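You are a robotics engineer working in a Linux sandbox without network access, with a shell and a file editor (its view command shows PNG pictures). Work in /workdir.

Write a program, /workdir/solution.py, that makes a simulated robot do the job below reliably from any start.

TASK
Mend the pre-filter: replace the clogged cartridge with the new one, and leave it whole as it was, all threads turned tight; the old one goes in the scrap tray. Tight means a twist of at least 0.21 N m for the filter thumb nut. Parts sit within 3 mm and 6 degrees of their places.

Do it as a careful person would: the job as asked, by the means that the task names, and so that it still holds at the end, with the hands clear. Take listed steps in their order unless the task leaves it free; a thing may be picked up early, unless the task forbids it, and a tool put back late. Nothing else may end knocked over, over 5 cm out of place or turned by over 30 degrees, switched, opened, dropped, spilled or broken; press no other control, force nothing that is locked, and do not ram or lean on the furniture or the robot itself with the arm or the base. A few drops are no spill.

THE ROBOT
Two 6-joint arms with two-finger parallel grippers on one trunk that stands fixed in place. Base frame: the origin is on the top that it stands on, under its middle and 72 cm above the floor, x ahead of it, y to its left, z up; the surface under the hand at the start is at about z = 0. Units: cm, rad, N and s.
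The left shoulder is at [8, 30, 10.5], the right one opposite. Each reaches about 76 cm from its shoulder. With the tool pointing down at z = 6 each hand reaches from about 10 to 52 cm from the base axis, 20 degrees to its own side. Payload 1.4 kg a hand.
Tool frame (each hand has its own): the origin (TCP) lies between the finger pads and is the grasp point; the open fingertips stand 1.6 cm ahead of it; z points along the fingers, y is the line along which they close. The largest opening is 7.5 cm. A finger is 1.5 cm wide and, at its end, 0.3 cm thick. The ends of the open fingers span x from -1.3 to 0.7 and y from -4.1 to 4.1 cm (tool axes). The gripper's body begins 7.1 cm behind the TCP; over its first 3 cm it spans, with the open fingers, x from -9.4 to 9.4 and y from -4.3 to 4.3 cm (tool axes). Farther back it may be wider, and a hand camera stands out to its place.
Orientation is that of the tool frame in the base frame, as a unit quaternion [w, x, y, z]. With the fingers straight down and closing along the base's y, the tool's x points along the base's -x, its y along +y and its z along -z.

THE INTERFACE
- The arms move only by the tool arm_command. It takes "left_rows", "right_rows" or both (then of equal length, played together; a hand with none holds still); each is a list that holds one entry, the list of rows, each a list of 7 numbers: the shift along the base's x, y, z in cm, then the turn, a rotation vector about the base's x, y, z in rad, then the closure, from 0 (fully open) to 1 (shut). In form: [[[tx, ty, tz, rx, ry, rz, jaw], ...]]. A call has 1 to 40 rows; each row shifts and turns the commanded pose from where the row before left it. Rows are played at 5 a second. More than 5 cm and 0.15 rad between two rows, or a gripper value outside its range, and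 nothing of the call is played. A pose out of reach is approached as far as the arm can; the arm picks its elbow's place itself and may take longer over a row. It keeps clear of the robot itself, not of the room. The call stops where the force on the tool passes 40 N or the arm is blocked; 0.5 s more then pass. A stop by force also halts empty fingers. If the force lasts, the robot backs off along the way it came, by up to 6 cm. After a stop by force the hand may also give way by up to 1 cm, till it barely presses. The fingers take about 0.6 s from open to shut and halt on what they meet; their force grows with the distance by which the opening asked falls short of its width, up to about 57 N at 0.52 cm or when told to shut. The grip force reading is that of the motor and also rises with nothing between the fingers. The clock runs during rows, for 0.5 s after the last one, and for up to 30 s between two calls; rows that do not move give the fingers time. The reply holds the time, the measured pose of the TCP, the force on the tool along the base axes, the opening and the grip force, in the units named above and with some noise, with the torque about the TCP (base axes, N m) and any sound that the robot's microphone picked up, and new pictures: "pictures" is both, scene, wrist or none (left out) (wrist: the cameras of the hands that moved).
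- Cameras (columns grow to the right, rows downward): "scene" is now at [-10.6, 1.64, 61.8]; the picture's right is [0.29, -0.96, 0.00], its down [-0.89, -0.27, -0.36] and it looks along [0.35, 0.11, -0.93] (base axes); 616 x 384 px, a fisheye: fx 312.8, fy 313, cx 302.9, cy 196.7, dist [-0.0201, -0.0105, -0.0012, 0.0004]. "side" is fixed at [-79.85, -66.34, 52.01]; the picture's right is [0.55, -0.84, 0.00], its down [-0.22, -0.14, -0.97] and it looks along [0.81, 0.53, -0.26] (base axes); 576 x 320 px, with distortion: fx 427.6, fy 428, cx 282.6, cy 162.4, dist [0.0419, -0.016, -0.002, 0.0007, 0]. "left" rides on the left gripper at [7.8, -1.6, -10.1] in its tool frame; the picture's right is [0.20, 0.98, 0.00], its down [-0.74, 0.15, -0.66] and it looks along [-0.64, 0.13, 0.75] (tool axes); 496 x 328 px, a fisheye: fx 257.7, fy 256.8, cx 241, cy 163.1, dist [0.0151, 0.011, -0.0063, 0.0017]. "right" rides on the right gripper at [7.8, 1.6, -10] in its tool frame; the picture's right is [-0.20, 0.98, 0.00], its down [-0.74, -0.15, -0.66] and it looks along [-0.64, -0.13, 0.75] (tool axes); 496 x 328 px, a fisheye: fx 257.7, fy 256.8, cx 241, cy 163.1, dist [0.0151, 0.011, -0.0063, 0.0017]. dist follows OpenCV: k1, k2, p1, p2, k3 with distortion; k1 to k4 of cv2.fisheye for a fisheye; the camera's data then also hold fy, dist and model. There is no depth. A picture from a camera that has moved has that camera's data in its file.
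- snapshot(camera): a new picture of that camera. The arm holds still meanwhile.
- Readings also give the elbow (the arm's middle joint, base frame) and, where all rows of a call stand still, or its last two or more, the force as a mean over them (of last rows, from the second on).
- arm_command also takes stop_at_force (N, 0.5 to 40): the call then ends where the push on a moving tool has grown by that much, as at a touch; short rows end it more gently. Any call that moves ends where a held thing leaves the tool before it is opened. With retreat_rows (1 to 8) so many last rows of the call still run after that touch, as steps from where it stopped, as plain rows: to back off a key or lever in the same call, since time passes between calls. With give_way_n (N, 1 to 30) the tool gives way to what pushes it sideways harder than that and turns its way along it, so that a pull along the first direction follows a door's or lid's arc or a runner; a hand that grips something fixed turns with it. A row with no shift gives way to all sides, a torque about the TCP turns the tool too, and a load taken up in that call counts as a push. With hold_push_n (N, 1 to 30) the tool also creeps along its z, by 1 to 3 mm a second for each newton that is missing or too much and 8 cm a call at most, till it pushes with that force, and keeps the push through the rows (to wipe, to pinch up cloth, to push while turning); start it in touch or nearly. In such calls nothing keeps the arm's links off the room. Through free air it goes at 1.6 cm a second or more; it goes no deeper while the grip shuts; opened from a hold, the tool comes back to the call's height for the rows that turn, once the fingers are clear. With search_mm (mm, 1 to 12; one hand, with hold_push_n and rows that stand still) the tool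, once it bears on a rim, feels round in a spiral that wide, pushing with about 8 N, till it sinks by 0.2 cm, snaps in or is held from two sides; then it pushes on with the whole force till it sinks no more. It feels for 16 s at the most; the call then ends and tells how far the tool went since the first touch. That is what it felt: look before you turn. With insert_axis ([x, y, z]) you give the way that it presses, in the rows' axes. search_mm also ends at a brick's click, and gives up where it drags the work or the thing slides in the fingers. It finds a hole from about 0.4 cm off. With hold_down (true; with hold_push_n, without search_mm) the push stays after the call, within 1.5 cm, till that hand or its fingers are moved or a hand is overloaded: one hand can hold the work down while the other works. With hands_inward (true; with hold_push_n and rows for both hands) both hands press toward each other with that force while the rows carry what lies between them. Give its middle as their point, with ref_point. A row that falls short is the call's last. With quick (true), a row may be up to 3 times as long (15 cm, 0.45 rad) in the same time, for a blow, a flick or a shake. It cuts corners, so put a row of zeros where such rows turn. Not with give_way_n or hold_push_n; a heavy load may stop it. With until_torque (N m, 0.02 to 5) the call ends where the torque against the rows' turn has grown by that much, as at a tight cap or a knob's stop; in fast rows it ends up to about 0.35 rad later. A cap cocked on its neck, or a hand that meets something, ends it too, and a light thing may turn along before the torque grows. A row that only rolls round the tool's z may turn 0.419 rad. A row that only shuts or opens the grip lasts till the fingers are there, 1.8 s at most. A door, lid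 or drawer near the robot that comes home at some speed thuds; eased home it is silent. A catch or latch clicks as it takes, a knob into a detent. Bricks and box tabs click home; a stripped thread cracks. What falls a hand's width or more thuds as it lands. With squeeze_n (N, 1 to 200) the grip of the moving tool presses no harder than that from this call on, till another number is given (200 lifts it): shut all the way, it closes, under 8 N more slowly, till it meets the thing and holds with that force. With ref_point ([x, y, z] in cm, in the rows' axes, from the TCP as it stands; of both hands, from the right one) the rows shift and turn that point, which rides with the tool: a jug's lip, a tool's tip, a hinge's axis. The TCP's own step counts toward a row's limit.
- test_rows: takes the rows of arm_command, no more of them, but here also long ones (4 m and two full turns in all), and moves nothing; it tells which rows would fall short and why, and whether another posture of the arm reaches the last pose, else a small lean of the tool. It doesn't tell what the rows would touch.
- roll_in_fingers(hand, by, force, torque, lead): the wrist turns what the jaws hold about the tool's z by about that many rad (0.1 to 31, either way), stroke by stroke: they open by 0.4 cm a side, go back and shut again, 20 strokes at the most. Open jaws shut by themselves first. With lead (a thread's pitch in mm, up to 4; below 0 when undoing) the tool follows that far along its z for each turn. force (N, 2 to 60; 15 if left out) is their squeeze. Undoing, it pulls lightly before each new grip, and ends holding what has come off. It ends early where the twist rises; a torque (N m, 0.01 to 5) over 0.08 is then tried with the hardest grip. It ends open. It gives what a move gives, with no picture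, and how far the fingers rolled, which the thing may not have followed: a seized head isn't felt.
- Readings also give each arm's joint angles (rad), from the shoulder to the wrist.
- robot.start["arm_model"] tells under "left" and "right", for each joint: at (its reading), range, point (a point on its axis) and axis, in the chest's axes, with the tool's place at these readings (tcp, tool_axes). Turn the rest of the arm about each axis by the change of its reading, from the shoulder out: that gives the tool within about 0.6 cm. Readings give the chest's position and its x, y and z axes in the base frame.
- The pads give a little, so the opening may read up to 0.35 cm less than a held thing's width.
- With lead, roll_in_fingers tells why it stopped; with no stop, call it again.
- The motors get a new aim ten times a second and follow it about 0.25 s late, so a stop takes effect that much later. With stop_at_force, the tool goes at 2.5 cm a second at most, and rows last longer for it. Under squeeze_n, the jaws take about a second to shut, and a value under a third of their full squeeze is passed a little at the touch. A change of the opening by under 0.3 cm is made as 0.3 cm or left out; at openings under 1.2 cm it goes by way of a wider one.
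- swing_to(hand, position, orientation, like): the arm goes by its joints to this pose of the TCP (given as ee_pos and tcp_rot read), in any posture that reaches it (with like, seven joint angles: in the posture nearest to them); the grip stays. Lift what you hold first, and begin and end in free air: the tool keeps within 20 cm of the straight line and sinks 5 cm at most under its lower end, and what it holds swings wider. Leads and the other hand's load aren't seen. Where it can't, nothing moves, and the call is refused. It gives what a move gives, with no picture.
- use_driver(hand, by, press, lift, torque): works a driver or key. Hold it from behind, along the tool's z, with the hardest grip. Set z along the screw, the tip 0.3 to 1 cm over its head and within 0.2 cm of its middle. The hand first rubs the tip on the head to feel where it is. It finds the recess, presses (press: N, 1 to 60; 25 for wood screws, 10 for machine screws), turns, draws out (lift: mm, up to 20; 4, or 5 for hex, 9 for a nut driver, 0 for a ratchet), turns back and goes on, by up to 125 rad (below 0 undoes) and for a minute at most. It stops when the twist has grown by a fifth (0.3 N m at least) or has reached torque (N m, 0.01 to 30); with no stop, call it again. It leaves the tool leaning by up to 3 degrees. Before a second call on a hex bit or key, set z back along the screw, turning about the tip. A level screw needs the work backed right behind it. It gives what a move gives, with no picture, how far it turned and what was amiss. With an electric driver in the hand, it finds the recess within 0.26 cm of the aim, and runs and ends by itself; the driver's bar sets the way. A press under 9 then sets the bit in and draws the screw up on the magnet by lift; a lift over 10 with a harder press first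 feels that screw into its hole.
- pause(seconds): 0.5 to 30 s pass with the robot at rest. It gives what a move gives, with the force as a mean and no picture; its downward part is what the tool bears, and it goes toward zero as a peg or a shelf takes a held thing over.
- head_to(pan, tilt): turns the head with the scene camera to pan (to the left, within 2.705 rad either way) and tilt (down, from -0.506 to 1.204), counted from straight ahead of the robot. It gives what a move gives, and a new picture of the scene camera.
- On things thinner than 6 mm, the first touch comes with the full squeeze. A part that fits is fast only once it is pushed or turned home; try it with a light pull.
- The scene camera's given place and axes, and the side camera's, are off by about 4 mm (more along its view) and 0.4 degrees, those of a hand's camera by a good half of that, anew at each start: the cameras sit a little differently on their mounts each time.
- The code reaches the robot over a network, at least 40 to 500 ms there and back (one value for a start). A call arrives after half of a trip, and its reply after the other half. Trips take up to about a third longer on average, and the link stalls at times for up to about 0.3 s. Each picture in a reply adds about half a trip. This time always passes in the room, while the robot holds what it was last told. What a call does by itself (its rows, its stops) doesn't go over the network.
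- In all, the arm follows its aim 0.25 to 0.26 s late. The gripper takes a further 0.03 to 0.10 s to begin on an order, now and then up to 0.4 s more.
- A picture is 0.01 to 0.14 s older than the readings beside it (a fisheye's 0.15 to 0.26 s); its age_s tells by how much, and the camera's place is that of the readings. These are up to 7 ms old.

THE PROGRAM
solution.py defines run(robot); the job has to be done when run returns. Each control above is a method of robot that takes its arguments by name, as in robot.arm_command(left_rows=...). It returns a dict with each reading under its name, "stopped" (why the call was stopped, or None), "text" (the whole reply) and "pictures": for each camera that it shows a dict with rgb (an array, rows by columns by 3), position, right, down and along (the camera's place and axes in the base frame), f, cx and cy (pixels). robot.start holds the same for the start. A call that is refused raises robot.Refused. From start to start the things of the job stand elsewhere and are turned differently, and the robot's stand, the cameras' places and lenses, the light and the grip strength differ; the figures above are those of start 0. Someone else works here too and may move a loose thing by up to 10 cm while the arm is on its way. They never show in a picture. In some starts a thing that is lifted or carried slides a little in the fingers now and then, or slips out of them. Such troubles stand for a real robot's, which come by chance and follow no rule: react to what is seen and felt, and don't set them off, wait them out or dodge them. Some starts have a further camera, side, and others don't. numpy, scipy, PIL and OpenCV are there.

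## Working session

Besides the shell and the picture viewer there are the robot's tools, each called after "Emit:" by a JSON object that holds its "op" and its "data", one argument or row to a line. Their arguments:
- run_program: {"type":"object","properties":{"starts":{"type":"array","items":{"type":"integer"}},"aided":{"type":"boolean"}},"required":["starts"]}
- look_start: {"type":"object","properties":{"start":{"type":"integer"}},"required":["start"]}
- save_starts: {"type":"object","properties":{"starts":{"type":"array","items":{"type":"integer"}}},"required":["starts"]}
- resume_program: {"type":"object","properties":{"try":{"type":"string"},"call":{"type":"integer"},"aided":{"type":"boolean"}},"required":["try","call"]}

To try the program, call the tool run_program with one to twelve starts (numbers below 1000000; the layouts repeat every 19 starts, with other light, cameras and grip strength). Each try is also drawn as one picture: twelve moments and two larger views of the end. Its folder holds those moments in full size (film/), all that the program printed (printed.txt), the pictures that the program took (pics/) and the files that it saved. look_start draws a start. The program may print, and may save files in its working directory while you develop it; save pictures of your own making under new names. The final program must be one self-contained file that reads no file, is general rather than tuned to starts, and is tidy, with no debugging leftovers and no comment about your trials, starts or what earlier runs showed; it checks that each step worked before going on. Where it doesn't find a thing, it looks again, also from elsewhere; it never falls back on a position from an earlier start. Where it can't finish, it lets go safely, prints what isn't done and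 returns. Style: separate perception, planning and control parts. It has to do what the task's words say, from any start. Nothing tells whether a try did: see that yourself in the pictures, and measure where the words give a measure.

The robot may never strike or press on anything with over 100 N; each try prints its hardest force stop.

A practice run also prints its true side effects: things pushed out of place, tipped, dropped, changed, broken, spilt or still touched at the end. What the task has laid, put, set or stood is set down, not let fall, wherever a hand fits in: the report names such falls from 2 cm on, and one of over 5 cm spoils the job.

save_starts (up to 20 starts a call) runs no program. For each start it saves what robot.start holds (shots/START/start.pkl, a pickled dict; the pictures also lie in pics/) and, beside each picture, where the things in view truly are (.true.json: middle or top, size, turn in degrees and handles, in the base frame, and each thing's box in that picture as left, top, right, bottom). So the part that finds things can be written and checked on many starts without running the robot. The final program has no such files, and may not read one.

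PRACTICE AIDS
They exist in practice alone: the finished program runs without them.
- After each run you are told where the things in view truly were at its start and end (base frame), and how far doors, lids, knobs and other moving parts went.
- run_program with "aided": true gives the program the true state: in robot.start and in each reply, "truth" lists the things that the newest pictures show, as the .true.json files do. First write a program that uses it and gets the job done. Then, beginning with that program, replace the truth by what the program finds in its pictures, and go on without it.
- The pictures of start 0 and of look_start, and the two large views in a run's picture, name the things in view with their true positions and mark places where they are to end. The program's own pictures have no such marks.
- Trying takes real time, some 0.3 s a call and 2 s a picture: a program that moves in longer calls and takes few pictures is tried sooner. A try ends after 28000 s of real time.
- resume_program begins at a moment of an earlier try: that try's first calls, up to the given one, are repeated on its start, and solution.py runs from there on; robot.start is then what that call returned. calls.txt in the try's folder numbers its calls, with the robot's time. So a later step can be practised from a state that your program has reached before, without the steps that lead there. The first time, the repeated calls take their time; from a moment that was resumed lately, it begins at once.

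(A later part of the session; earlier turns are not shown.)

```bash
cd /workdir; ls; wc -l src/*.py; cat src/70_job.py
```

```text
dev
pics
runs
shots
solution.py
src
start0
tmp
  125 src/10_base.py
  303 src/20_shapes.py
   92 src/25_parts.py
  144 src/30_map.py
   54 src/35_see.py
  155 src/40_model.py
  198 src/50_plan.py
  250 src/60_arm.py
  580 src/70_job.py
 1901 total

# =============================================================================
# The job
# =============================================================================

class Stop(NamedTuple):
    """Where a part is taken or left: the place of its underside, and the lift that frees it."""
    at: np.ndarray
    lift: float


class Job:
    ATTEMPTS = 4
    HEAD_TILT = 1.2
    HOVER = 0.7                # a part waits so far over its gate, and is pressed as far on
    CLEAR = ROD_TOP + 0.8      # a part whose underside is so high is off the rod
    TIGHT = 0.30               # N m beyond the wrist's friction; 0.21 is asked for

    def __init__(self, robot):
        self.robot = robot
        self.table = TableMap()
        self.arms = [Arm(robot, side, self.table) for side in ("left", "right")]
        self.arm = self.model = None
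        self.base = self.scrap_tray = None
        self.stack = [OLD, SEAL, BARREL, COVER, NUT, CAP]
        self.loose = {}        # poses of the parts that stand on the table
        self.held = None
        self.grasp = None      # pose of the held part in the tool's frame
        self.undone = 0.0      # angle by which the thumb nut is undone

    def steps(self):
        yield "find the filter and the trays", self.survey
        yield "calibrate the arm", self.calibrate
        yield "take off the cap", partial(self.stow, CAP)
        yield "take off the thumb nut", self.take_off_nut
        for part in (COVER, BARREL, SEAL):
            yield f"take off the {part.name}", partial(self.stow, part)
        yield "put the clogged cartridge in the scrap tray", self.discard
        for part in (NEW, SEAL, BARREL, COVER, LOOSE_NUT):
            yield f"put on the {part.name}", partial(self.mount, part)
        yield "tighten the thumb nut", self.screw_down
        yield "put on the cap", partial(self.mount, CAP)
        yield "check the filter", self.check

    def attempt(self, step):
        """Do a step; after a failure, free the hand and try it again."""
        for count in range(1, self.ATTEMPTS + 1):
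            try:
                if count > 1:
                    self.recover()
                return step()
            except (Trouble, self.robot.Refused):
                if count == self.ATTEMPTS:
                    raise

    # ---- looking ------------------------------------------------------------

    @property
    def safe_height(self):
        if self.held:
            return max(SAFE_HEIGHT + self.held.grip, ROD_TOP + 0.6 + self.held.hang)
        return SAFE_HEIGHT + FINGER_REACH

    @property
    def held_pose(self):
        return self.arm.pose.then(self.grasp)

    @property
    def blockers(self):
        return [((replace(self.held.drum, solid=True),), self.held_pose)] if self.held else []

    def map_table(self, reply):
        limbs = [ball for arm in self.arms for ball in arm.model.limbs(arm.angles)]
        self.table.add(reply["pictures"]["scene"], limbs)

    def head_views(self):
        """Add pictures to the map, with the arms at different bearings; yields these."""
        self.map_table(self.robot.snapshot(camera="scene"))
        yield None
        for arm in self.arms:
            arm.resync()
        for outward, pan in ((0.0, 0.0), (PARKED, 0.0), (-0.8, 0.4), (PARKED, -0.4)):
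            for arm in self.arms:
                self.park(arm, outward)
            self.map_table(self.robot.head_to(pan=pan, tilt=self.HEAD_TILT))
            yield outward

    def survey(self):
        """Find the things with the head camera; the arms move until they hide none."""
        base = blue_tray = scrap_tray = None
        robot_feet = [np.zeros(3)] + [arm.model.foot for arm in self.arms]
        for outward in self.head_views():
            base = best_of([base, self.table.find_filter(self.stack)])
            taken = robot_feet + ([base.pose.at] if base else [])
            scrap_tray = best_of([scrap_tray, self.table.find_scrap_tray(taken)])
            blue_tray = base and self.table.find_blue_tray(base.pose.at)
            if blue_tray is not None and scrap_tray and outward == PARKED:
                break
        else:
            raise Trouble("the filter and its two trays are not all in sight")
        self.base, self.scrap_tray = (upright(fit.pose.at * FLAT, fit.pose.yaw)
                                      for fit in (base, scrap_tray))
        self.loose[NEW] = Pose(blue_tray + BLUE_FLOOR * UP)
        self.arm = choose_arm(self.arms, self.base.at, (blue_tray, self.scrap_tray.at))
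        self.model = self.arm.model

    def roomiest(self, poses, point, opening):
        """Tool poses for work at a point, those that keep clear of other things first."""
        things = [(drum, self.base.at) for drum in FILTER_BULK]
        things += [(part.drum, pose.at) for part, pose in self.loose.items()]
        things.append((ARM_FOOT, self.model.foot))
        things = [thing for thing in things if norm((thing[1] - point) * FLAT) > 2]
        return sorted(filter(None, poses),
                      key=lambda pose: int(crowding(self.table, things, pose, opening) / 0.7))

    def look(self, point, height, pitch=0.0, aside=(-1.0, 0.0), turns=TURNS):
        """A picture of a point, or None if the arm cannot get a view of it."""
        views = [vantage(self.model, point, height, turn, pitch, aside) for turn in turns]
        for pose in self.roomiest(views, point, self.arm.width):
            way = self.arm.route(pose, self.safe_height)
            if self.arm.allows(way):
                self.arm.follow(way)
                return self.arm.picture(self.shoot())
        return None

    def shoot(self):
        data = self.arm.shoot()
        if self.arm.wood is None:
            self.arm.wood = 1.0
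            self.arm.wood = self.arm.picture(data).colour(self.table.wood_near(self.base.at, 25))
        return data

    def search(self, name, guess, view, see):
        """Measure a thing from its own view; if it has been moved, look round for it."""
        for _ in range(4):
            picture = view(guess.at)
            pose = picture and see(picture, guess=guess, radius=NEAR)
            if pose:
                return pose
            pose = picture and see(picture, guess=guess, radius=FAR)
            for point in lookouts(self.model, guess.at):
                if pose:
                    break
                picture = self.look(point, self.safe_height + 3)
                pose = picture and see(picture, guess=guess, radius=FAR)
            if not pose:
                break
            guess = pose.moved((guess.at[2] - pose.at[2]) * UP)
        raise Trouble(f"the {name} was not found")

    def calibrate(self):
        """Correct the arm's model from views of the filter."""
        def see(picture, guess, radius):
            fit = see_landmark(picture, self.stack, guess, radius + 2)
            return fit and upright(fit.pose.at * FLAT, fit.pose.yaw)

        def view(point):
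            return self.look(point + COVER_MIDDLE * UP, 20.5, 0.2)

        landmark, sightings = self.base.at, []
        self.base = self.search("filter", self.base, view, see)
        for height, turn, pitch, aside in CALIBRATION_VIEWS:
            if not self.look(self.base.at + COVER_MIDDLE * UP, height, pitch, aside, [turn]):
                continue
            self.model.fit_mount(self.arm.data, self.arm.width, self.arm.wood)
            picture = self.arm.picture(self.arm.data)
            fit = see_landmark(picture, self.stack, self.base, NEAR)
            if fit:
                sightings.append(self.model.sighting(self.arm.angles, picture, fit, COVER_MIDDLE))
                place, misfit = self.model.calibrate(sightings, landmark)
                self.base = upright(place, fit.pose.yaw)
        if len(sightings) < 5 or misfit > 0.22:
            raise Trouble("the views of the filter do not agree")

    def view_filter(self, point):
        aside = (-2.0, self.held.drum.radius + 3.0 if self.held else 0.0)
        return self.look(point + COVER_MIDDLE * UP, self.safe_height, aside=aside)

    def locate_filter(self):
        """Measure the filter anew; unless it has moved, the earlier measures still count."""
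        def see(picture, **where):
            return see_filter(picture, self.stack, blockers=self.blockers, **where)

        seen = self.search("filter", self.base, self.view_filter, see)
        self.base = self.base.toward(seen, 0.4 if norm(seen.at - self.base.at) < 0.45 else 1.0)

    def locate_part(self, part):
        height = max(10.5, part.height + 5)
        self.loose[part] = self.search(
            part.name, self.loose[part],
            lambda point: self.look(point + part.height / 2 * UP, height, aside=(0.0, 0.0)),
            partial(see_part, part=part, unsure=0.6 if part is NEW else 0.15))

    def locate_scrap_tray(self):
        self.scrap_tray = self.search(
            "scrap tray", self.scrap_tray,
            lambda point: self.look(point, self.safe_height, aside=(0.0, 0.0)),
            lambda picture, **where: see_scrap_tray(picture, blockers=self.blockers, **where))

    def measure_grasp(self, unsure):
        """Look at the held part, whose depth in the fingers is known to within `unsure`."""
        picture = self.arm.picture(self.arm.shoot(), between_fingers=self.held is not BARREL)
        pose = see_held(picture, self.held, self.held_pose, unsure)
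        if pose:
            self.grasp = self.arm.pose.inverse().then(pose)

    # ---- carrying -----------------------------------------------------------

    def park(self, arm, outward=PARKED):
        bearing = outward if arm.side == "left" else -outward
        arm.follow(arm.route(parking(arm.model, bearing), SAFE_HEIGHT + FINGER_REACH))

    def on_rod(self, part):
        return Stop(self.base.at + part.seat * UP, self.CLEAR - part.seat)

    def free_spot(self, part):
        self.map_table(self.robot.snapshot(camera="scene"))
        return Stop(choose_spot(self.model, self.table, part, self.base.at, self.loose), 3.0)

    def in_scrap_tray(self, farther):
        outward = heading(self.model.bearing(self.scrap_tray.at))
        return Stop(self.scrap_tray.at * FLAT + farther * outward + SCRAP_FLOOR * UP, 3.0)

    def stance(self, part, stop, pitch):
        """A yaw at which the tool can work at a stop with that pitch, or None."""
        bearing = self.model.bearing(stop.at)
        poses = [Pose(stop.at + part.grip * UP, tool_axes(bearing + turn, pitch)) for turn in TURNS]
        for low in self.roomiest(poses, stop.at, part.opening):
            high, pressed = low.moved(stop.lift * UP), low.moved(-2 * UP - 0.6 * heading(bearing))
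            if (reachable(self.model, (low, high.moved(0.5 * UP))) and self.arm.allows(
                    self.arm.route(high, self.safe_height) + straight(high, pressed))):
                return bearing + wrap(tool_yaw(low.axes) - bearing)
        return None

    def grip_axes(self, part, source, target):
        """The most upright grip that serves at both stops."""
        for pitch in PITCHES[PITCHES.index(part.pitch):]:
            if self.stance(part, target, pitch) is not None:
                yaw = self.stance(part, source, pitch)
                if yaw is not None:
                    return tool_axes(yaw, pitch)
        raise Trouble(f"the arm cannot carry the {part.name} to its place")

    def holding(self, point, yaw):
        """The tool's pose that has the held part upright at a point."""
        return upright(point, yaw).then(self.grasp.inverse())

    def holding_yaw(self, stop):
        yaw = self.stance(self.held, stop, np.arccos(-self.grasp.axes[2, 2]))
        if yaw is None:
            raise Trouble(f"the arm cannot bring the {self.held.name} to its place")
        return yaw

    def reach_down(self, part, goal):
        """From a view of a part to the pose that takes it; whether the hand got there."""
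        arm = self.arm
        arm.follow(arm.route(goal.moved(UP)), part.opening)
        arm.move(goal, step=0.3)
        arm.settle(goal, 0.12, tries=4, upright=1.0)
        return -part.leeway < arm.pose.at[2] - goal.at[2] < 0.35

    def pick(self, part, target):
        """Take a part from the rod or the table, with a grip that suits its target."""
        arm = self.arm
        for _ in range(3):
            if part in self.stack:
                self.locate_filter()
                source, grip = self.on_rod(part), part.grip
            else:
                self.locate_part(part)
                source, grip = Stop(self.loose[part].at, 3.0), part.grip - 0.15
            axes = self.grip_axes(part, source, target)
            if self.reach_down(part, Pose(source.at + grip * UP, axes)):
                arm.shut(part.squeeze)
                if abs(arm.width - part.width) < 0.45:
                    return self.lift(part, source, axes)
                arm.open(part.opening)
        raise Trouble(f"the fingers missed the {part.name}")

    def lift(self, part, source, axes):
        arm, tool = self.arm, self.arm.pose
        pose = upright(source.at, tool_yaw(tool.axes))
        middle = pose.inner(tool.at)[1] * pose.axes[:, 1]
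        self.held, self.grasp = part, tool.inverse().then(pose.moved(middle))
        arm.load = arm.width
        if part in self.stack:
            self.stack.remove(part)
        self.loose.pop(part, None)
        lifted = Pose(source.at + (part.grip + source.lift) * UP, axes)
        start = tool.toward(lifted, min(1.0, 2.0 / source.lift))
        arm.follow(straight(tool, start, 0.4) + straight(start, lifted, 1.0), free=False)
        if lifted.at[2] - arm.pose.at[2] > 0.7 and arm.push < -6:
            arm.move(tool, step=0.3, free=False)
            self.release()
            raise Stuck(f"the {part.name} is stuck")

    def release(self):
        part, pose = self.held, self.held_pose
        self.arm.relax()
        self.arm.open(part.opening)
        self.held = None
        if norm((pose.at - self.base.at) * FLAT) < 1.0:
            self.stack.append(part)
        else:
            self.loose[part] = Pose(pose.at * (1, 1, abs(pose.at[2]) < 0.45))
        self.arm.move(raised_to(self.model, self.arm.pose, pose.at[2] + part.height + 3.5))

    def set_down(self, stop):
        arm = self.arm
        hover = self.holding(stop.at + 1.6 * UP, self.holding_yaw(stop))
        arm.follow(arm.route(hover, self.safe_height))
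        if not arm.feel(hover, 3.6, 0.4):
            raise Trouble(f"nothing bears the {self.held.name}")
        self.release()

    def stow(self, part):
        if part in self.stack:
            spot = self.free_spot(part)
            self.pick(part, spot)
            self.set_down(spot)

    def discarded(self):
        room = SCRAP_TRAY.width / 2 - CARTRIDGE.radius
        return (OLD in self.loose
                and np.abs(self.scrap_tray.inner(self.loose[OLD].at)[:2]).max() < room)

    def discard(self):
        if not self.discarded():
            self.pick(OLD, self.in_scrap_tray(0.0))
            self.locate_scrap_tray()
            self.set_down(self.in_scrap_tray(-1.5))
        self.locate_scrap_tray()
        if not self.discarded():
            raise Trouble("the clogged cartridge is not in the scrap tray")

    def recover(self):
        """Free the hand: set down what it holds, or note where it has lost it."""
        arm, part = self.arm, self.held
        if arm is None:
            return
        arm.relax()
        last = self.held_pose.at if part else None
        over_rod = part and norm((last - self.base.at) * FLAT) < 1.5
        if arm.load:
            if over_rod and last[2] < self.CLEAR:
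                arm.move(arm.goal.moved((self.CLEAR - last[2]) * UP), step=0.5, free=False)
            self.set_down(self.free_spot(part))
            return
        arm.open(part.opening if part else max(arm.width + 2, NUT.opening))
        if part:
            self.held = None
            self.loose[part] = Pose(last * FLAT)
            if over_rod and (last[2] < ROD_TOP or self.sits_on_rod(part)):
                del self.loose[part]
                self.stack.append(part)

    def sits_on_rod(self, part):
        picture = self.view_filter(self.base.at)
        return picture and see_part(picture, part, self.base.moved(part.seat * UP), 0.5, 0.3)

    # ---- assembling ---------------------------------------------------------

    def mount(self, part):
        self.pick(part, self.on_rod(part))
        if part is BARREL:
            self.measure_grasp(0.1)
        self.locate_filter()
        self.arm.heard = ""
        yaw = self.holding_yaw(self.on_rod(part))
        self.find_hole(yaw, self.gauge(yaw))
        self.slide_down()
        if part is CAP:
            self.press_home()
        self.base = self.base.moved(0.3 * (self.held_pose.at - self.base.at) * FLAT)
        self.release()

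    @property
    def level(self):
        """Height of the held part over its gate."""
        return self.held_pose.at[2] - self.held.gate

    def waiting(self, yaw):
        """The tool's pose that has the held part just over its gate."""
        return self.holding(self.base.at + (self.held.gate + self.HOVER) * UP, yaw)

    def gauge(self, yaw):
        """Rest the held part on its gate, beside its hole; gives the hand's drift on the way."""
        arm, part = self.arm, self.held
        over = self.holding(self.base.at + self.CLEAR * UP, yaw)
        arm.follow(arm.route(over))
        if arm.feel(over, self.CLEAR - part.gate - self.HOVER, 1.0) and self.level > 1.2:
            raise Trouble(f"something is in the way of the {part.name}")
        arm.trim(self.waiting(yaw))
        for side in (1, -1):
            aim = self.waiting(yaw).moved(0.35 * side * heading(yaw + np.pi / 2))
            arm.peck(aim, 2 * self.HOVER + 0.2)
            if self.level > -0.55:
                drift = (arm.pose.at - aim.at) * FLAT
                self.regauge()
                return drift
        raise Trouble(f"the {part.name} does not touch the filter")

    def regauge(self):
        """The held part rests on its gate, which tells how deep it lies in the fingers."""
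        arm = self.arm
        self.grasp = arm.pose.inverse().then(self.held_pose.moved(-self.level * UP))
        arm.move(arm.goal.moved((arm.pose.at[2] + self.HOVER - arm.goal.at[2]) * UP),
                 step=0.4, free=False)
        if self.held is not BARREL:
            self.measure_grasp(0.03)

    def find_hole(self, yaw, drift):
        """Try the likeliest places in turn till the held part sinks through its gate."""
        arm, misses = self.arm, []
        for _ in range(26):
            centred = self.waiting(yaw)
            probe = next_probe([miss - centred.at for miss in misses], yaw, self.held.scatter)
            aim = centred.moved(probe - drift)
            arm.peck(aim, 2 * self.HOVER)
            if self.level < -0.3:
                return
            misses.append(arm.pose.at)
            drift = (drift + (arm.pose.at - aim.at) * FLAT) / 2
            if self.level > 0.25:
                self.regauge()
                misses = []
        raise Trouble(f"the {self.held.name} does not go onto the rod")

    def slide_down(self):
        """Lower the held part to its seat, easing it sideways where it catches."""
        arm, part, line = self.arm, self.held, self.arm.goal
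        arm.feel(line, line.then(self.grasp).at[2] - part.seat + 0.5, 1.2)
        for aside in 2 * EASINGS:
            height = self.held_pose.at[2]
            if height < part.seat + 0.35:
                return
            start = line.moved(rot(tool_yaw(line.axes) * UP)[:, :2] @ aside
                               + (arm.pose.at[2] + 0.2 - line.at[2]) * UP)
            arm.move(start, step=0.3, free=False)
            arm.feel(start, height - part.seat + 0.7, 1.2)
            if self.held_pose.at[2] < height - 0.25:
                line = start
        raise Trouble(f"the {part.name} does not reach its seat")

    def press_home(self):
        arm, touching = self.arm, self.arm.goal
        for depth in np.arange(0.2, 1.9, 0.3):
            snapped = "snap" in arm.heard
            arm.move(touching.moved(-depth * UP), step=0.15, free=False)
            if snapped:
                return
        if "snap" not in arm.heard:
            raise Trouble("the cap did not snap on")

    # ---- the thumb nut ------------------------------------------------------

    def nut_point(self, further=0.0):
        """Where the TCP goes to turn the nut, once it is undone by that angle more."""
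        rise = np.clip(self.undone + further, 0, FULL_THREAD) * THREAD_PITCH / (2 * np.pi)
        return self.base.at + (NUT.seat + rise + 1.85) * UP

    def reach_nut(self):
        """Put the open fingers round the nut; gives their yaw and its limits."""
        self.locate_filter()
        point, bearing = self.nut_point(), self.model.bearing(self.base.at)
        yaw = self.stance(NUT, Stop(point - NUT.grip * UP, 0.5), 0.0)
        if yaw is None or not self.reach_down(NUT, Pose(point, tool_axes(yaw))):
            raise Trouble("the hand cannot stand upright over the thumb nut")
        limits = []
        for sign in (-1, 1):
            ends = bearing + sign * np.arange(1.75, sign * (yaw - bearing), -0.2)
            ways = ((end, roll(point, yaw, end + sign * 0.08)) for end in ends)
            limits.append(next((end for end, way in ways if reachable(self.model, way)
                                and self.arm.allows(way)), yaw))
        if limits[1] - limits[0] < 0.8:
            raise Trouble("there is no room to turn the thumb nut")
        return yaw, *limits

    def check_nut_grip(self):
        if abs(self.arm.width - NUT.width) > 0.45:
            raise Trouble("the fingers missed the thumb nut")

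    def unscrew(self):
        yaw, low, high = self.reach_nut()
        while self.undone < 1.12 * FULL_THREAD:
            point, end = self.nut_point(), self.nut_point(high - low)
            self.arm.stroke(roll(point, yaw, low), roll(point, low, high, end[2] - point[2]),
                            NUT.opening, 15 if self.undone else 30)
            self.check_nut_grip()
            yaw, self.undone = high, self.undone + high - low
        self.arm.open(NUT.opening)
        self.stack[-1], self.undone = LOOSE_NUT, FULL_THREAD

    def take_off_nut(self):
        if NUT in self.stack:
            self.unscrew()
        try:
            self.stow(LOOSE_NUT)
        except Stuck:
            self.stack[-1], self.undone = NUT, FULL_THREAD / 2
            raise

    def screw_down(self):
        arm = self.arm
        yaw, low, high = self.reach_nut()
        middle = (low + high) / 2
        while self.undone > -FULL_THREAD:
            point, end = self.nut_point(), self.nut_point(low - high)
            pace = 0.38 if self.undone > 2 * np.pi else 0.13
            arm.stroke(roll(point, yaw, high),
                       roll(point - 0.1 * UP, high, low, end[2] - point[2], pace),
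                       NUT.opening, 18, until_torque=0.15)
            yaw = middle + wrap(tool_yaw(arm.pose.axes) - middle)
            self.undone -= high - yaw
            if not arm.stopped:
                self.check_nut_grip()
                continue
            tight, yaw = self.tighten(yaw, middle + 0.35)
            if tight:
                arm.relax()
                arm.open(NUT.opening)
                self.stack[-1] = NUT
                return
            self.undone -= 0.7
        raise Trouble("the thumb nut does not get tight")

    def tighten(self, yaw, first):
        """Turn on in small steps till the twist is high enough; gives that and the yaw.

        The hand presses down meanwhile, so that the filter does not turn along.
        """
        arm, point = self.arm, self.nut_point()

        def twist_at(yaw, press):
            arm.follow([Pose(point - press * UP, tool_axes(yaw))] * 2, free=False)
            return arm.twist

        arm.stroke(roll(point, yaw, first), [], NUT.opening)
        arm.settle(Pose(point, tool_axes(first)), 0.08, tries=3, upright=1.0)
        yaws = first - 0.025 * np.arange(1, 32)
        friction = np.mean([twist_at(yaw, 0.0) for yaw in yaws[:5]][1:])
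        arm.shut(50)
        twists = []
        for yaw in yaws[5:]:
            twists.append(twist_at(yaw, 0.45) - friction)
            if len(twists) > 2 and np.mean(twists[-3:]) > self.TIGHT:
                return True, yaw
        return False, yaw

    # ---- the end ------------------------------------------------------------

    def check(self):
        self.locate_filter()
        for part in (COVER, CAP):
            if not self.sits_on_rod(part):
                raise Trouble(f"the {part.name} is not seen in its place")

    def leave(self):
        """Set down what the hand still holds, and take the hand away."""
        if self.arm:
            self.recover()
            self.park(self.arm)


def run(robot):
    job = Job(robot)
    steps = list(job.steps())
    for index, (name, step) in enumerate(steps):
        try:
            job.attempt(step)
        except (Trouble, robot.Refused) as trouble:
            print(f"Could not {name}: {trouble}.")
            print("Not done:", "; ".join(name for name, _ in steps[index:]))
            break
    else:
        print("The filter is whole and tight, with the new cartridge in it.")
    try:
        job.attempt(job.leave)
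    except (Trouble, robot.Refused) as trouble:
        print(f"The hand could not be taken away: {trouble}.")
```

```bash
cd /workdir; cat src/60_arm.py
```

```text
# =============================================================================
# Control: one arm
# =============================================================================

class Slipped(Trouble):
    """The held part has left the fingers."""


class Stuck(Trouble):
    """A part does not come off."""


class Arm:
    """Moves a soft arm to true poses, leading each joint by its friction."""

    FRICTION = np.array([6, 10, 16, 11, 8, 7]) * 1e-3
    WRIST_LAG = np.array([0, 0, 0, 0.09, 0.09, 0.09])
    SAGGING = np.array([0, 1, 1, 1, 0, 0])
    ROW_TIME = 0.2
    TOUCH = 3.5                # friction alone reads as less of a push

    def __init__(self, robot, side, table):
        self.robot, self.side, self.table = robot, side, table
        self.model = ArmModel(robot.start, side)
        self.reply = robot.start
        self.read = self.model.angles_of(robot.start)
        self.planned = self.read           # where the last move was to end
        self.command = self.model.as_read(self.read)
        self.friction = self.FRICTION.copy()
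        self.play, self.lead, self.bias = np.zeros((3, 6))
        self.jaw = 0.0
        self.load = None       # width of what the fingers hold
        self.wood = None       # the table's colour in the hand camera
        self.data = None       # its latest picture
        self.stopped = None
        self.heard = ""

    @property
    def angles(self):
        return self.read - self.play

    @property
    def pose(self):
        return self.model.pose(self.angles)

    @property
    def goal(self):
        return self.model.pose(self.planned)

    @property
    def width(self):
        return self.reply[self.side + "_grip_width"]

    @property
    def twist(self):
        return self.reply[self.side + "_ft_torque"][2]

    @property
    def push(self):
        return self.reply[self.side + "_contact_force"][2]

    def _take(self, reply, way=()):
        """Keep the readings, and track where each joint lies in its backlash."""
        read = self.model.angles_of(reply)
        play = np.clip(self.play + read - self.read, -BACKLASH, BACKLASH)
        if len(way) > 2:
            driven = self.play
            for step in np.diff(way, axis=0):
                driven = np.clip(driven + step, -BACKLASH, BACKLASH)
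            play = np.where(np.ptp(way, axis=0) > 0.008, driven, play)
        self.reply, self.read, self.play = reply, read, play
        self.heard += "".join(line for line in reply["text"].splitlines()
                              if line.startswith("heard"))

    def _rows(self, aims, longest=(4.8, 0.145)):
        """Rows from the last command through (pose as read, jaw) aims, and where they end.

        The robot rounds each row, so the rows are rounded here and the rest carried on.
        """
        rows, last = [], self.command
        for pose, jaw in aims:
            sizes = norm(pose.at - last.at), norm(rotvec(pose.axes @ last.axes.T))
            for left in range(max(1, int(np.ceil(np.divide(sizes, longest).max()))), 0, -1):
                shift = np.round((pose.at - last.at) / left, 2)
                turn = np.round(rotvec(pose.axes @ last.axes.T) / left, 3)
                rows.append(np.r_[shift, turn, jaw].tolist())
                last = Pose(last.at + shift, rot(turn) @ last.axes)
        return rows, last

    def _send(self, aims, way=(), **options):
        rows, end = self._rows(aims, (14, 0.44)) if options.get("quick") else self._rows(aims)
        for first in range(0, len(rows), 40):
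            reply = self.robot.arm_command(
                **{self.side + "_rows": [rows[first:first + 40]]}, **options)
            short = "as far as the arm can" in reply["text"]
            if reply["stopped"] or short:
                break
        self.command, self.jaw = end, aims[-1][1]
        self.planned = way[-1] if len(way) else self.planned
        self.stopped = reply["stopped"]
        self._take(reply, () if self.stopped or short else way)
        if self.stopped or short:
            self.resync()
        if self.load and self.width < self.load - 0.6:
            self.load = None
            raise Slipped("the part slipped out of the fingers")
        if short:
            raise Trouble("the arm cannot get there")
        if self.stopped and "until_torque" not in options:
            raise Trouble(f"the arm was stopped: {self.stopped}")

    def resync(self):
        """Make the command what the arm reads, so that it is known again."""
        self.command, self.lead = self.model.as_read(self.read), np.zeros(6)
        x, y, z, w = Rotation.from_matrix(self.command.axes).as_quat().tolist()
        try:
            self._take(self.robot.swing_to(hand=self.side, position=self.command.at.tolist(),
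                                           orientation=[w, x, y, z]))
        except self.robot.Refused:
            pass
        self.planned = self.angles

    def _joint_way(self, poses):
        way = [self.planned]
        for pose in poses:
            way.append(self.model.solve(pose, way[-1])[0])
        return np.array(way)

    def _aims(self, way, jaw):
        """Aims that make the joints follow a way, ahead by friction and lag."""
        aims = []
        speeds = np.vstack([way[2:] - way[:-2], np.zeros(6)]) / (2 * self.ROW_TIME)
        for step, angles, speed in zip(np.diff(way, axis=0), way[1:], speeds):
            self.lead = np.clip(self.lead + step / 0.0015, -1, 1)
            ahead = self.bias + self.lead * (self.friction + BACKLASH) + speed * self.WRIST_LAG
            aims.append((self.model.as_read(self.model.clipped(angles + ahead)), jaw))
        return aims

    def follow(self, poses, opening=None, free=True):
        """Go through true poses, one a row; in free air the joints' errors are learnt."""
        way = self._joint_way(poses)
        self._send(self._aims(way, self.jaw if opening is None else self._jaw(opening)), way)
        if free:
            error = (np.abs(way[-1] - way[0]) > 0.01) * np.clip(way[-1] - self.angles, -0.01, 0.01)
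            self.bias = self.bias + 0.25 * error
            self.friction = np.clip(self.friction + 0.1 * error * self.lead,
                                    0.3 * self.FRICTION, 2.5 * self.FRICTION)

    def move(self, goal, step=2.5, **options):
        self.follow(straight(self.goal, goal, step), **options)

    def route(self, goal, height=None):
        """A way to a pose that keeps to a height, or to the present one."""
        return route(self.model, self.table, self.goal, goal, height or self.goal.at[2])

    def feel(self, start, depth, stride):
        """Go down from a pose in short legs; whether something held the tool back."""
        first = lag = max(self.pose.at[2] - start.at[2], 0.1)
        for leg in legs(depth, stride):
            goal = start.moved(-leg * UP)
            self.move(goal, step=max(0.2, stride / 4), free=False)
            before, lag = max(lag, 0.1), self.pose.at[2] - goal.at[2]
            if self.push > self.TOUCH and lag > min(before + max(0.2, 0.3 * stride), first + 0.7):
                return True
        return False

    def peck(self, top, depth):
        """Go up to a pose and then down by `depth`, each joint always from the same side."""
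        up = straight(self.goal, self.goal.moved((top.at[2] - self.goal.at[2]) * UP), 0.5)
        way = self._joint_way([*up, top, *straight(top, top.moved(-depth * UP), 0.3)])
        rising, falling = np.split(way, [len(up) + 1])
        wound = falling[0] - np.where(falling[-1] < falling[0] - 0.002, -0.012, 0.012)
        way = np.vstack([rising, wound, wound, falling[0], falling])
        self._send(self._aims(way, self.jaw), way)

    def trim(self, pose):
        """Come down to a pose in free air, and make up for all that the joints are off there."""
        self.peck(pose.moved(0.4 * UP), 0.4)
        self.bias = self.bias + self.SAGGING * np.clip(self.planned - self.angles, -0.02, 0.02)

    def allows(self, poses):
        """Whether the arm can follow these poses and keep clear of the robot."""
        way = self._joint_way(poses)[1:]
        way = way[np.unique(np.linspace(0, len(way) - 1, 38).round().astype(int))]
        rows, _ = self._rows([(self.model.as_read(angles), 0.0) for angles in way], (99, 9))
        try:
            reply = self.robot.test_rows(**{self.side + "_rows": [rows]})
        except self.robot.Refused:
            return False
        return "would fall short" not in reply["text"]

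    def settle(self, goal, tolerance=0.06, tries=5, upright=0.3):
        """Creep up to a nearby pose, joint by joint; height counts by `upright`."""
        share, last = np.full(6, 0.8), np.zeros(6)
        for _ in range(tries):
            if norm((goal.at - self.pose.at) * (1, 1, upright)) < tolerance:
                break
            error = self.model.solve(goal, self.angles)[0] - self.angles
            moving = np.abs(error) > 0.0012
            self.lead = np.sign(error) * moving
            share, last = np.where(moving & (self.lead == last), share + 0.15, 0.8), self.lead
            ahead = np.where(moving, error + self.lead * (share * self.friction + BACKLASH),
                             self.play)
            self._send([(self.model.as_read(self.angles + self.bias + ahead), self.jaw)])
            self.planned = self.angles

    def relax(self):
        """Stop pressing on whatever the tool touches."""
        self.lead = np.zeros(6)
        self._send([(self.model.as_read(self.read + self.bias), self.jaw)])
        self.planned = self.angles

    @staticmethod
    def _jaw(opening):
        return float(np.clip(1 - opening / 7.5, 0, 1))

    def open(self, opening):
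        self.load = None
        self._send([(self.command, self._jaw(opening))] * 2)

    def shut(self, force):
        self._send([(self.command, 1.0)] * 2, squeeze_n=force)

    def stroke(self, back, forth, opening, force=None, **options):
        """Open and follow the poses `back`, then shut and follow the poses `forth`."""
        way, jaw = self._joint_way(back), self._jaw(opening)
        self._send([(self.command, jaw)] + self._aims(way, jaw), way, quick=True)
        if forth:
            self._send([(self.command, 1.0)], squeeze_n=force)
            way = self._joint_way(forth)
            self._send(self._aims(way, 1.0), way, quick=True, **options)

    def shoot(self):
        self._send([(self.command, self.jaw)], pictures="wrist")
        self.data = self.reply["pictures"][self.side]
        return self.data

    def picture(self, data, between_fingers=False):
        """A hand picture, less what the fingers hide (of things between them, or beyond)."""
        tool = self.pose
        picture = Picture(data, tool.then(self.model.mount), self.wood)
        fingers = Fingers(self.width, np.zeros(3))
        corners = (FINGER_TIP[2:] + FINGER_ROOT if between_fingers
                   else FINGER_TIP + FINGER_ROOT + FINGER_BACK)
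        for side in (-1, 1):
            picture.hide(tool.outer(fingers.corners(corners, side)), 1 if between_fingers else 2)
        picture.hide(tool.outer(HAND_BODY))
        return picture
```

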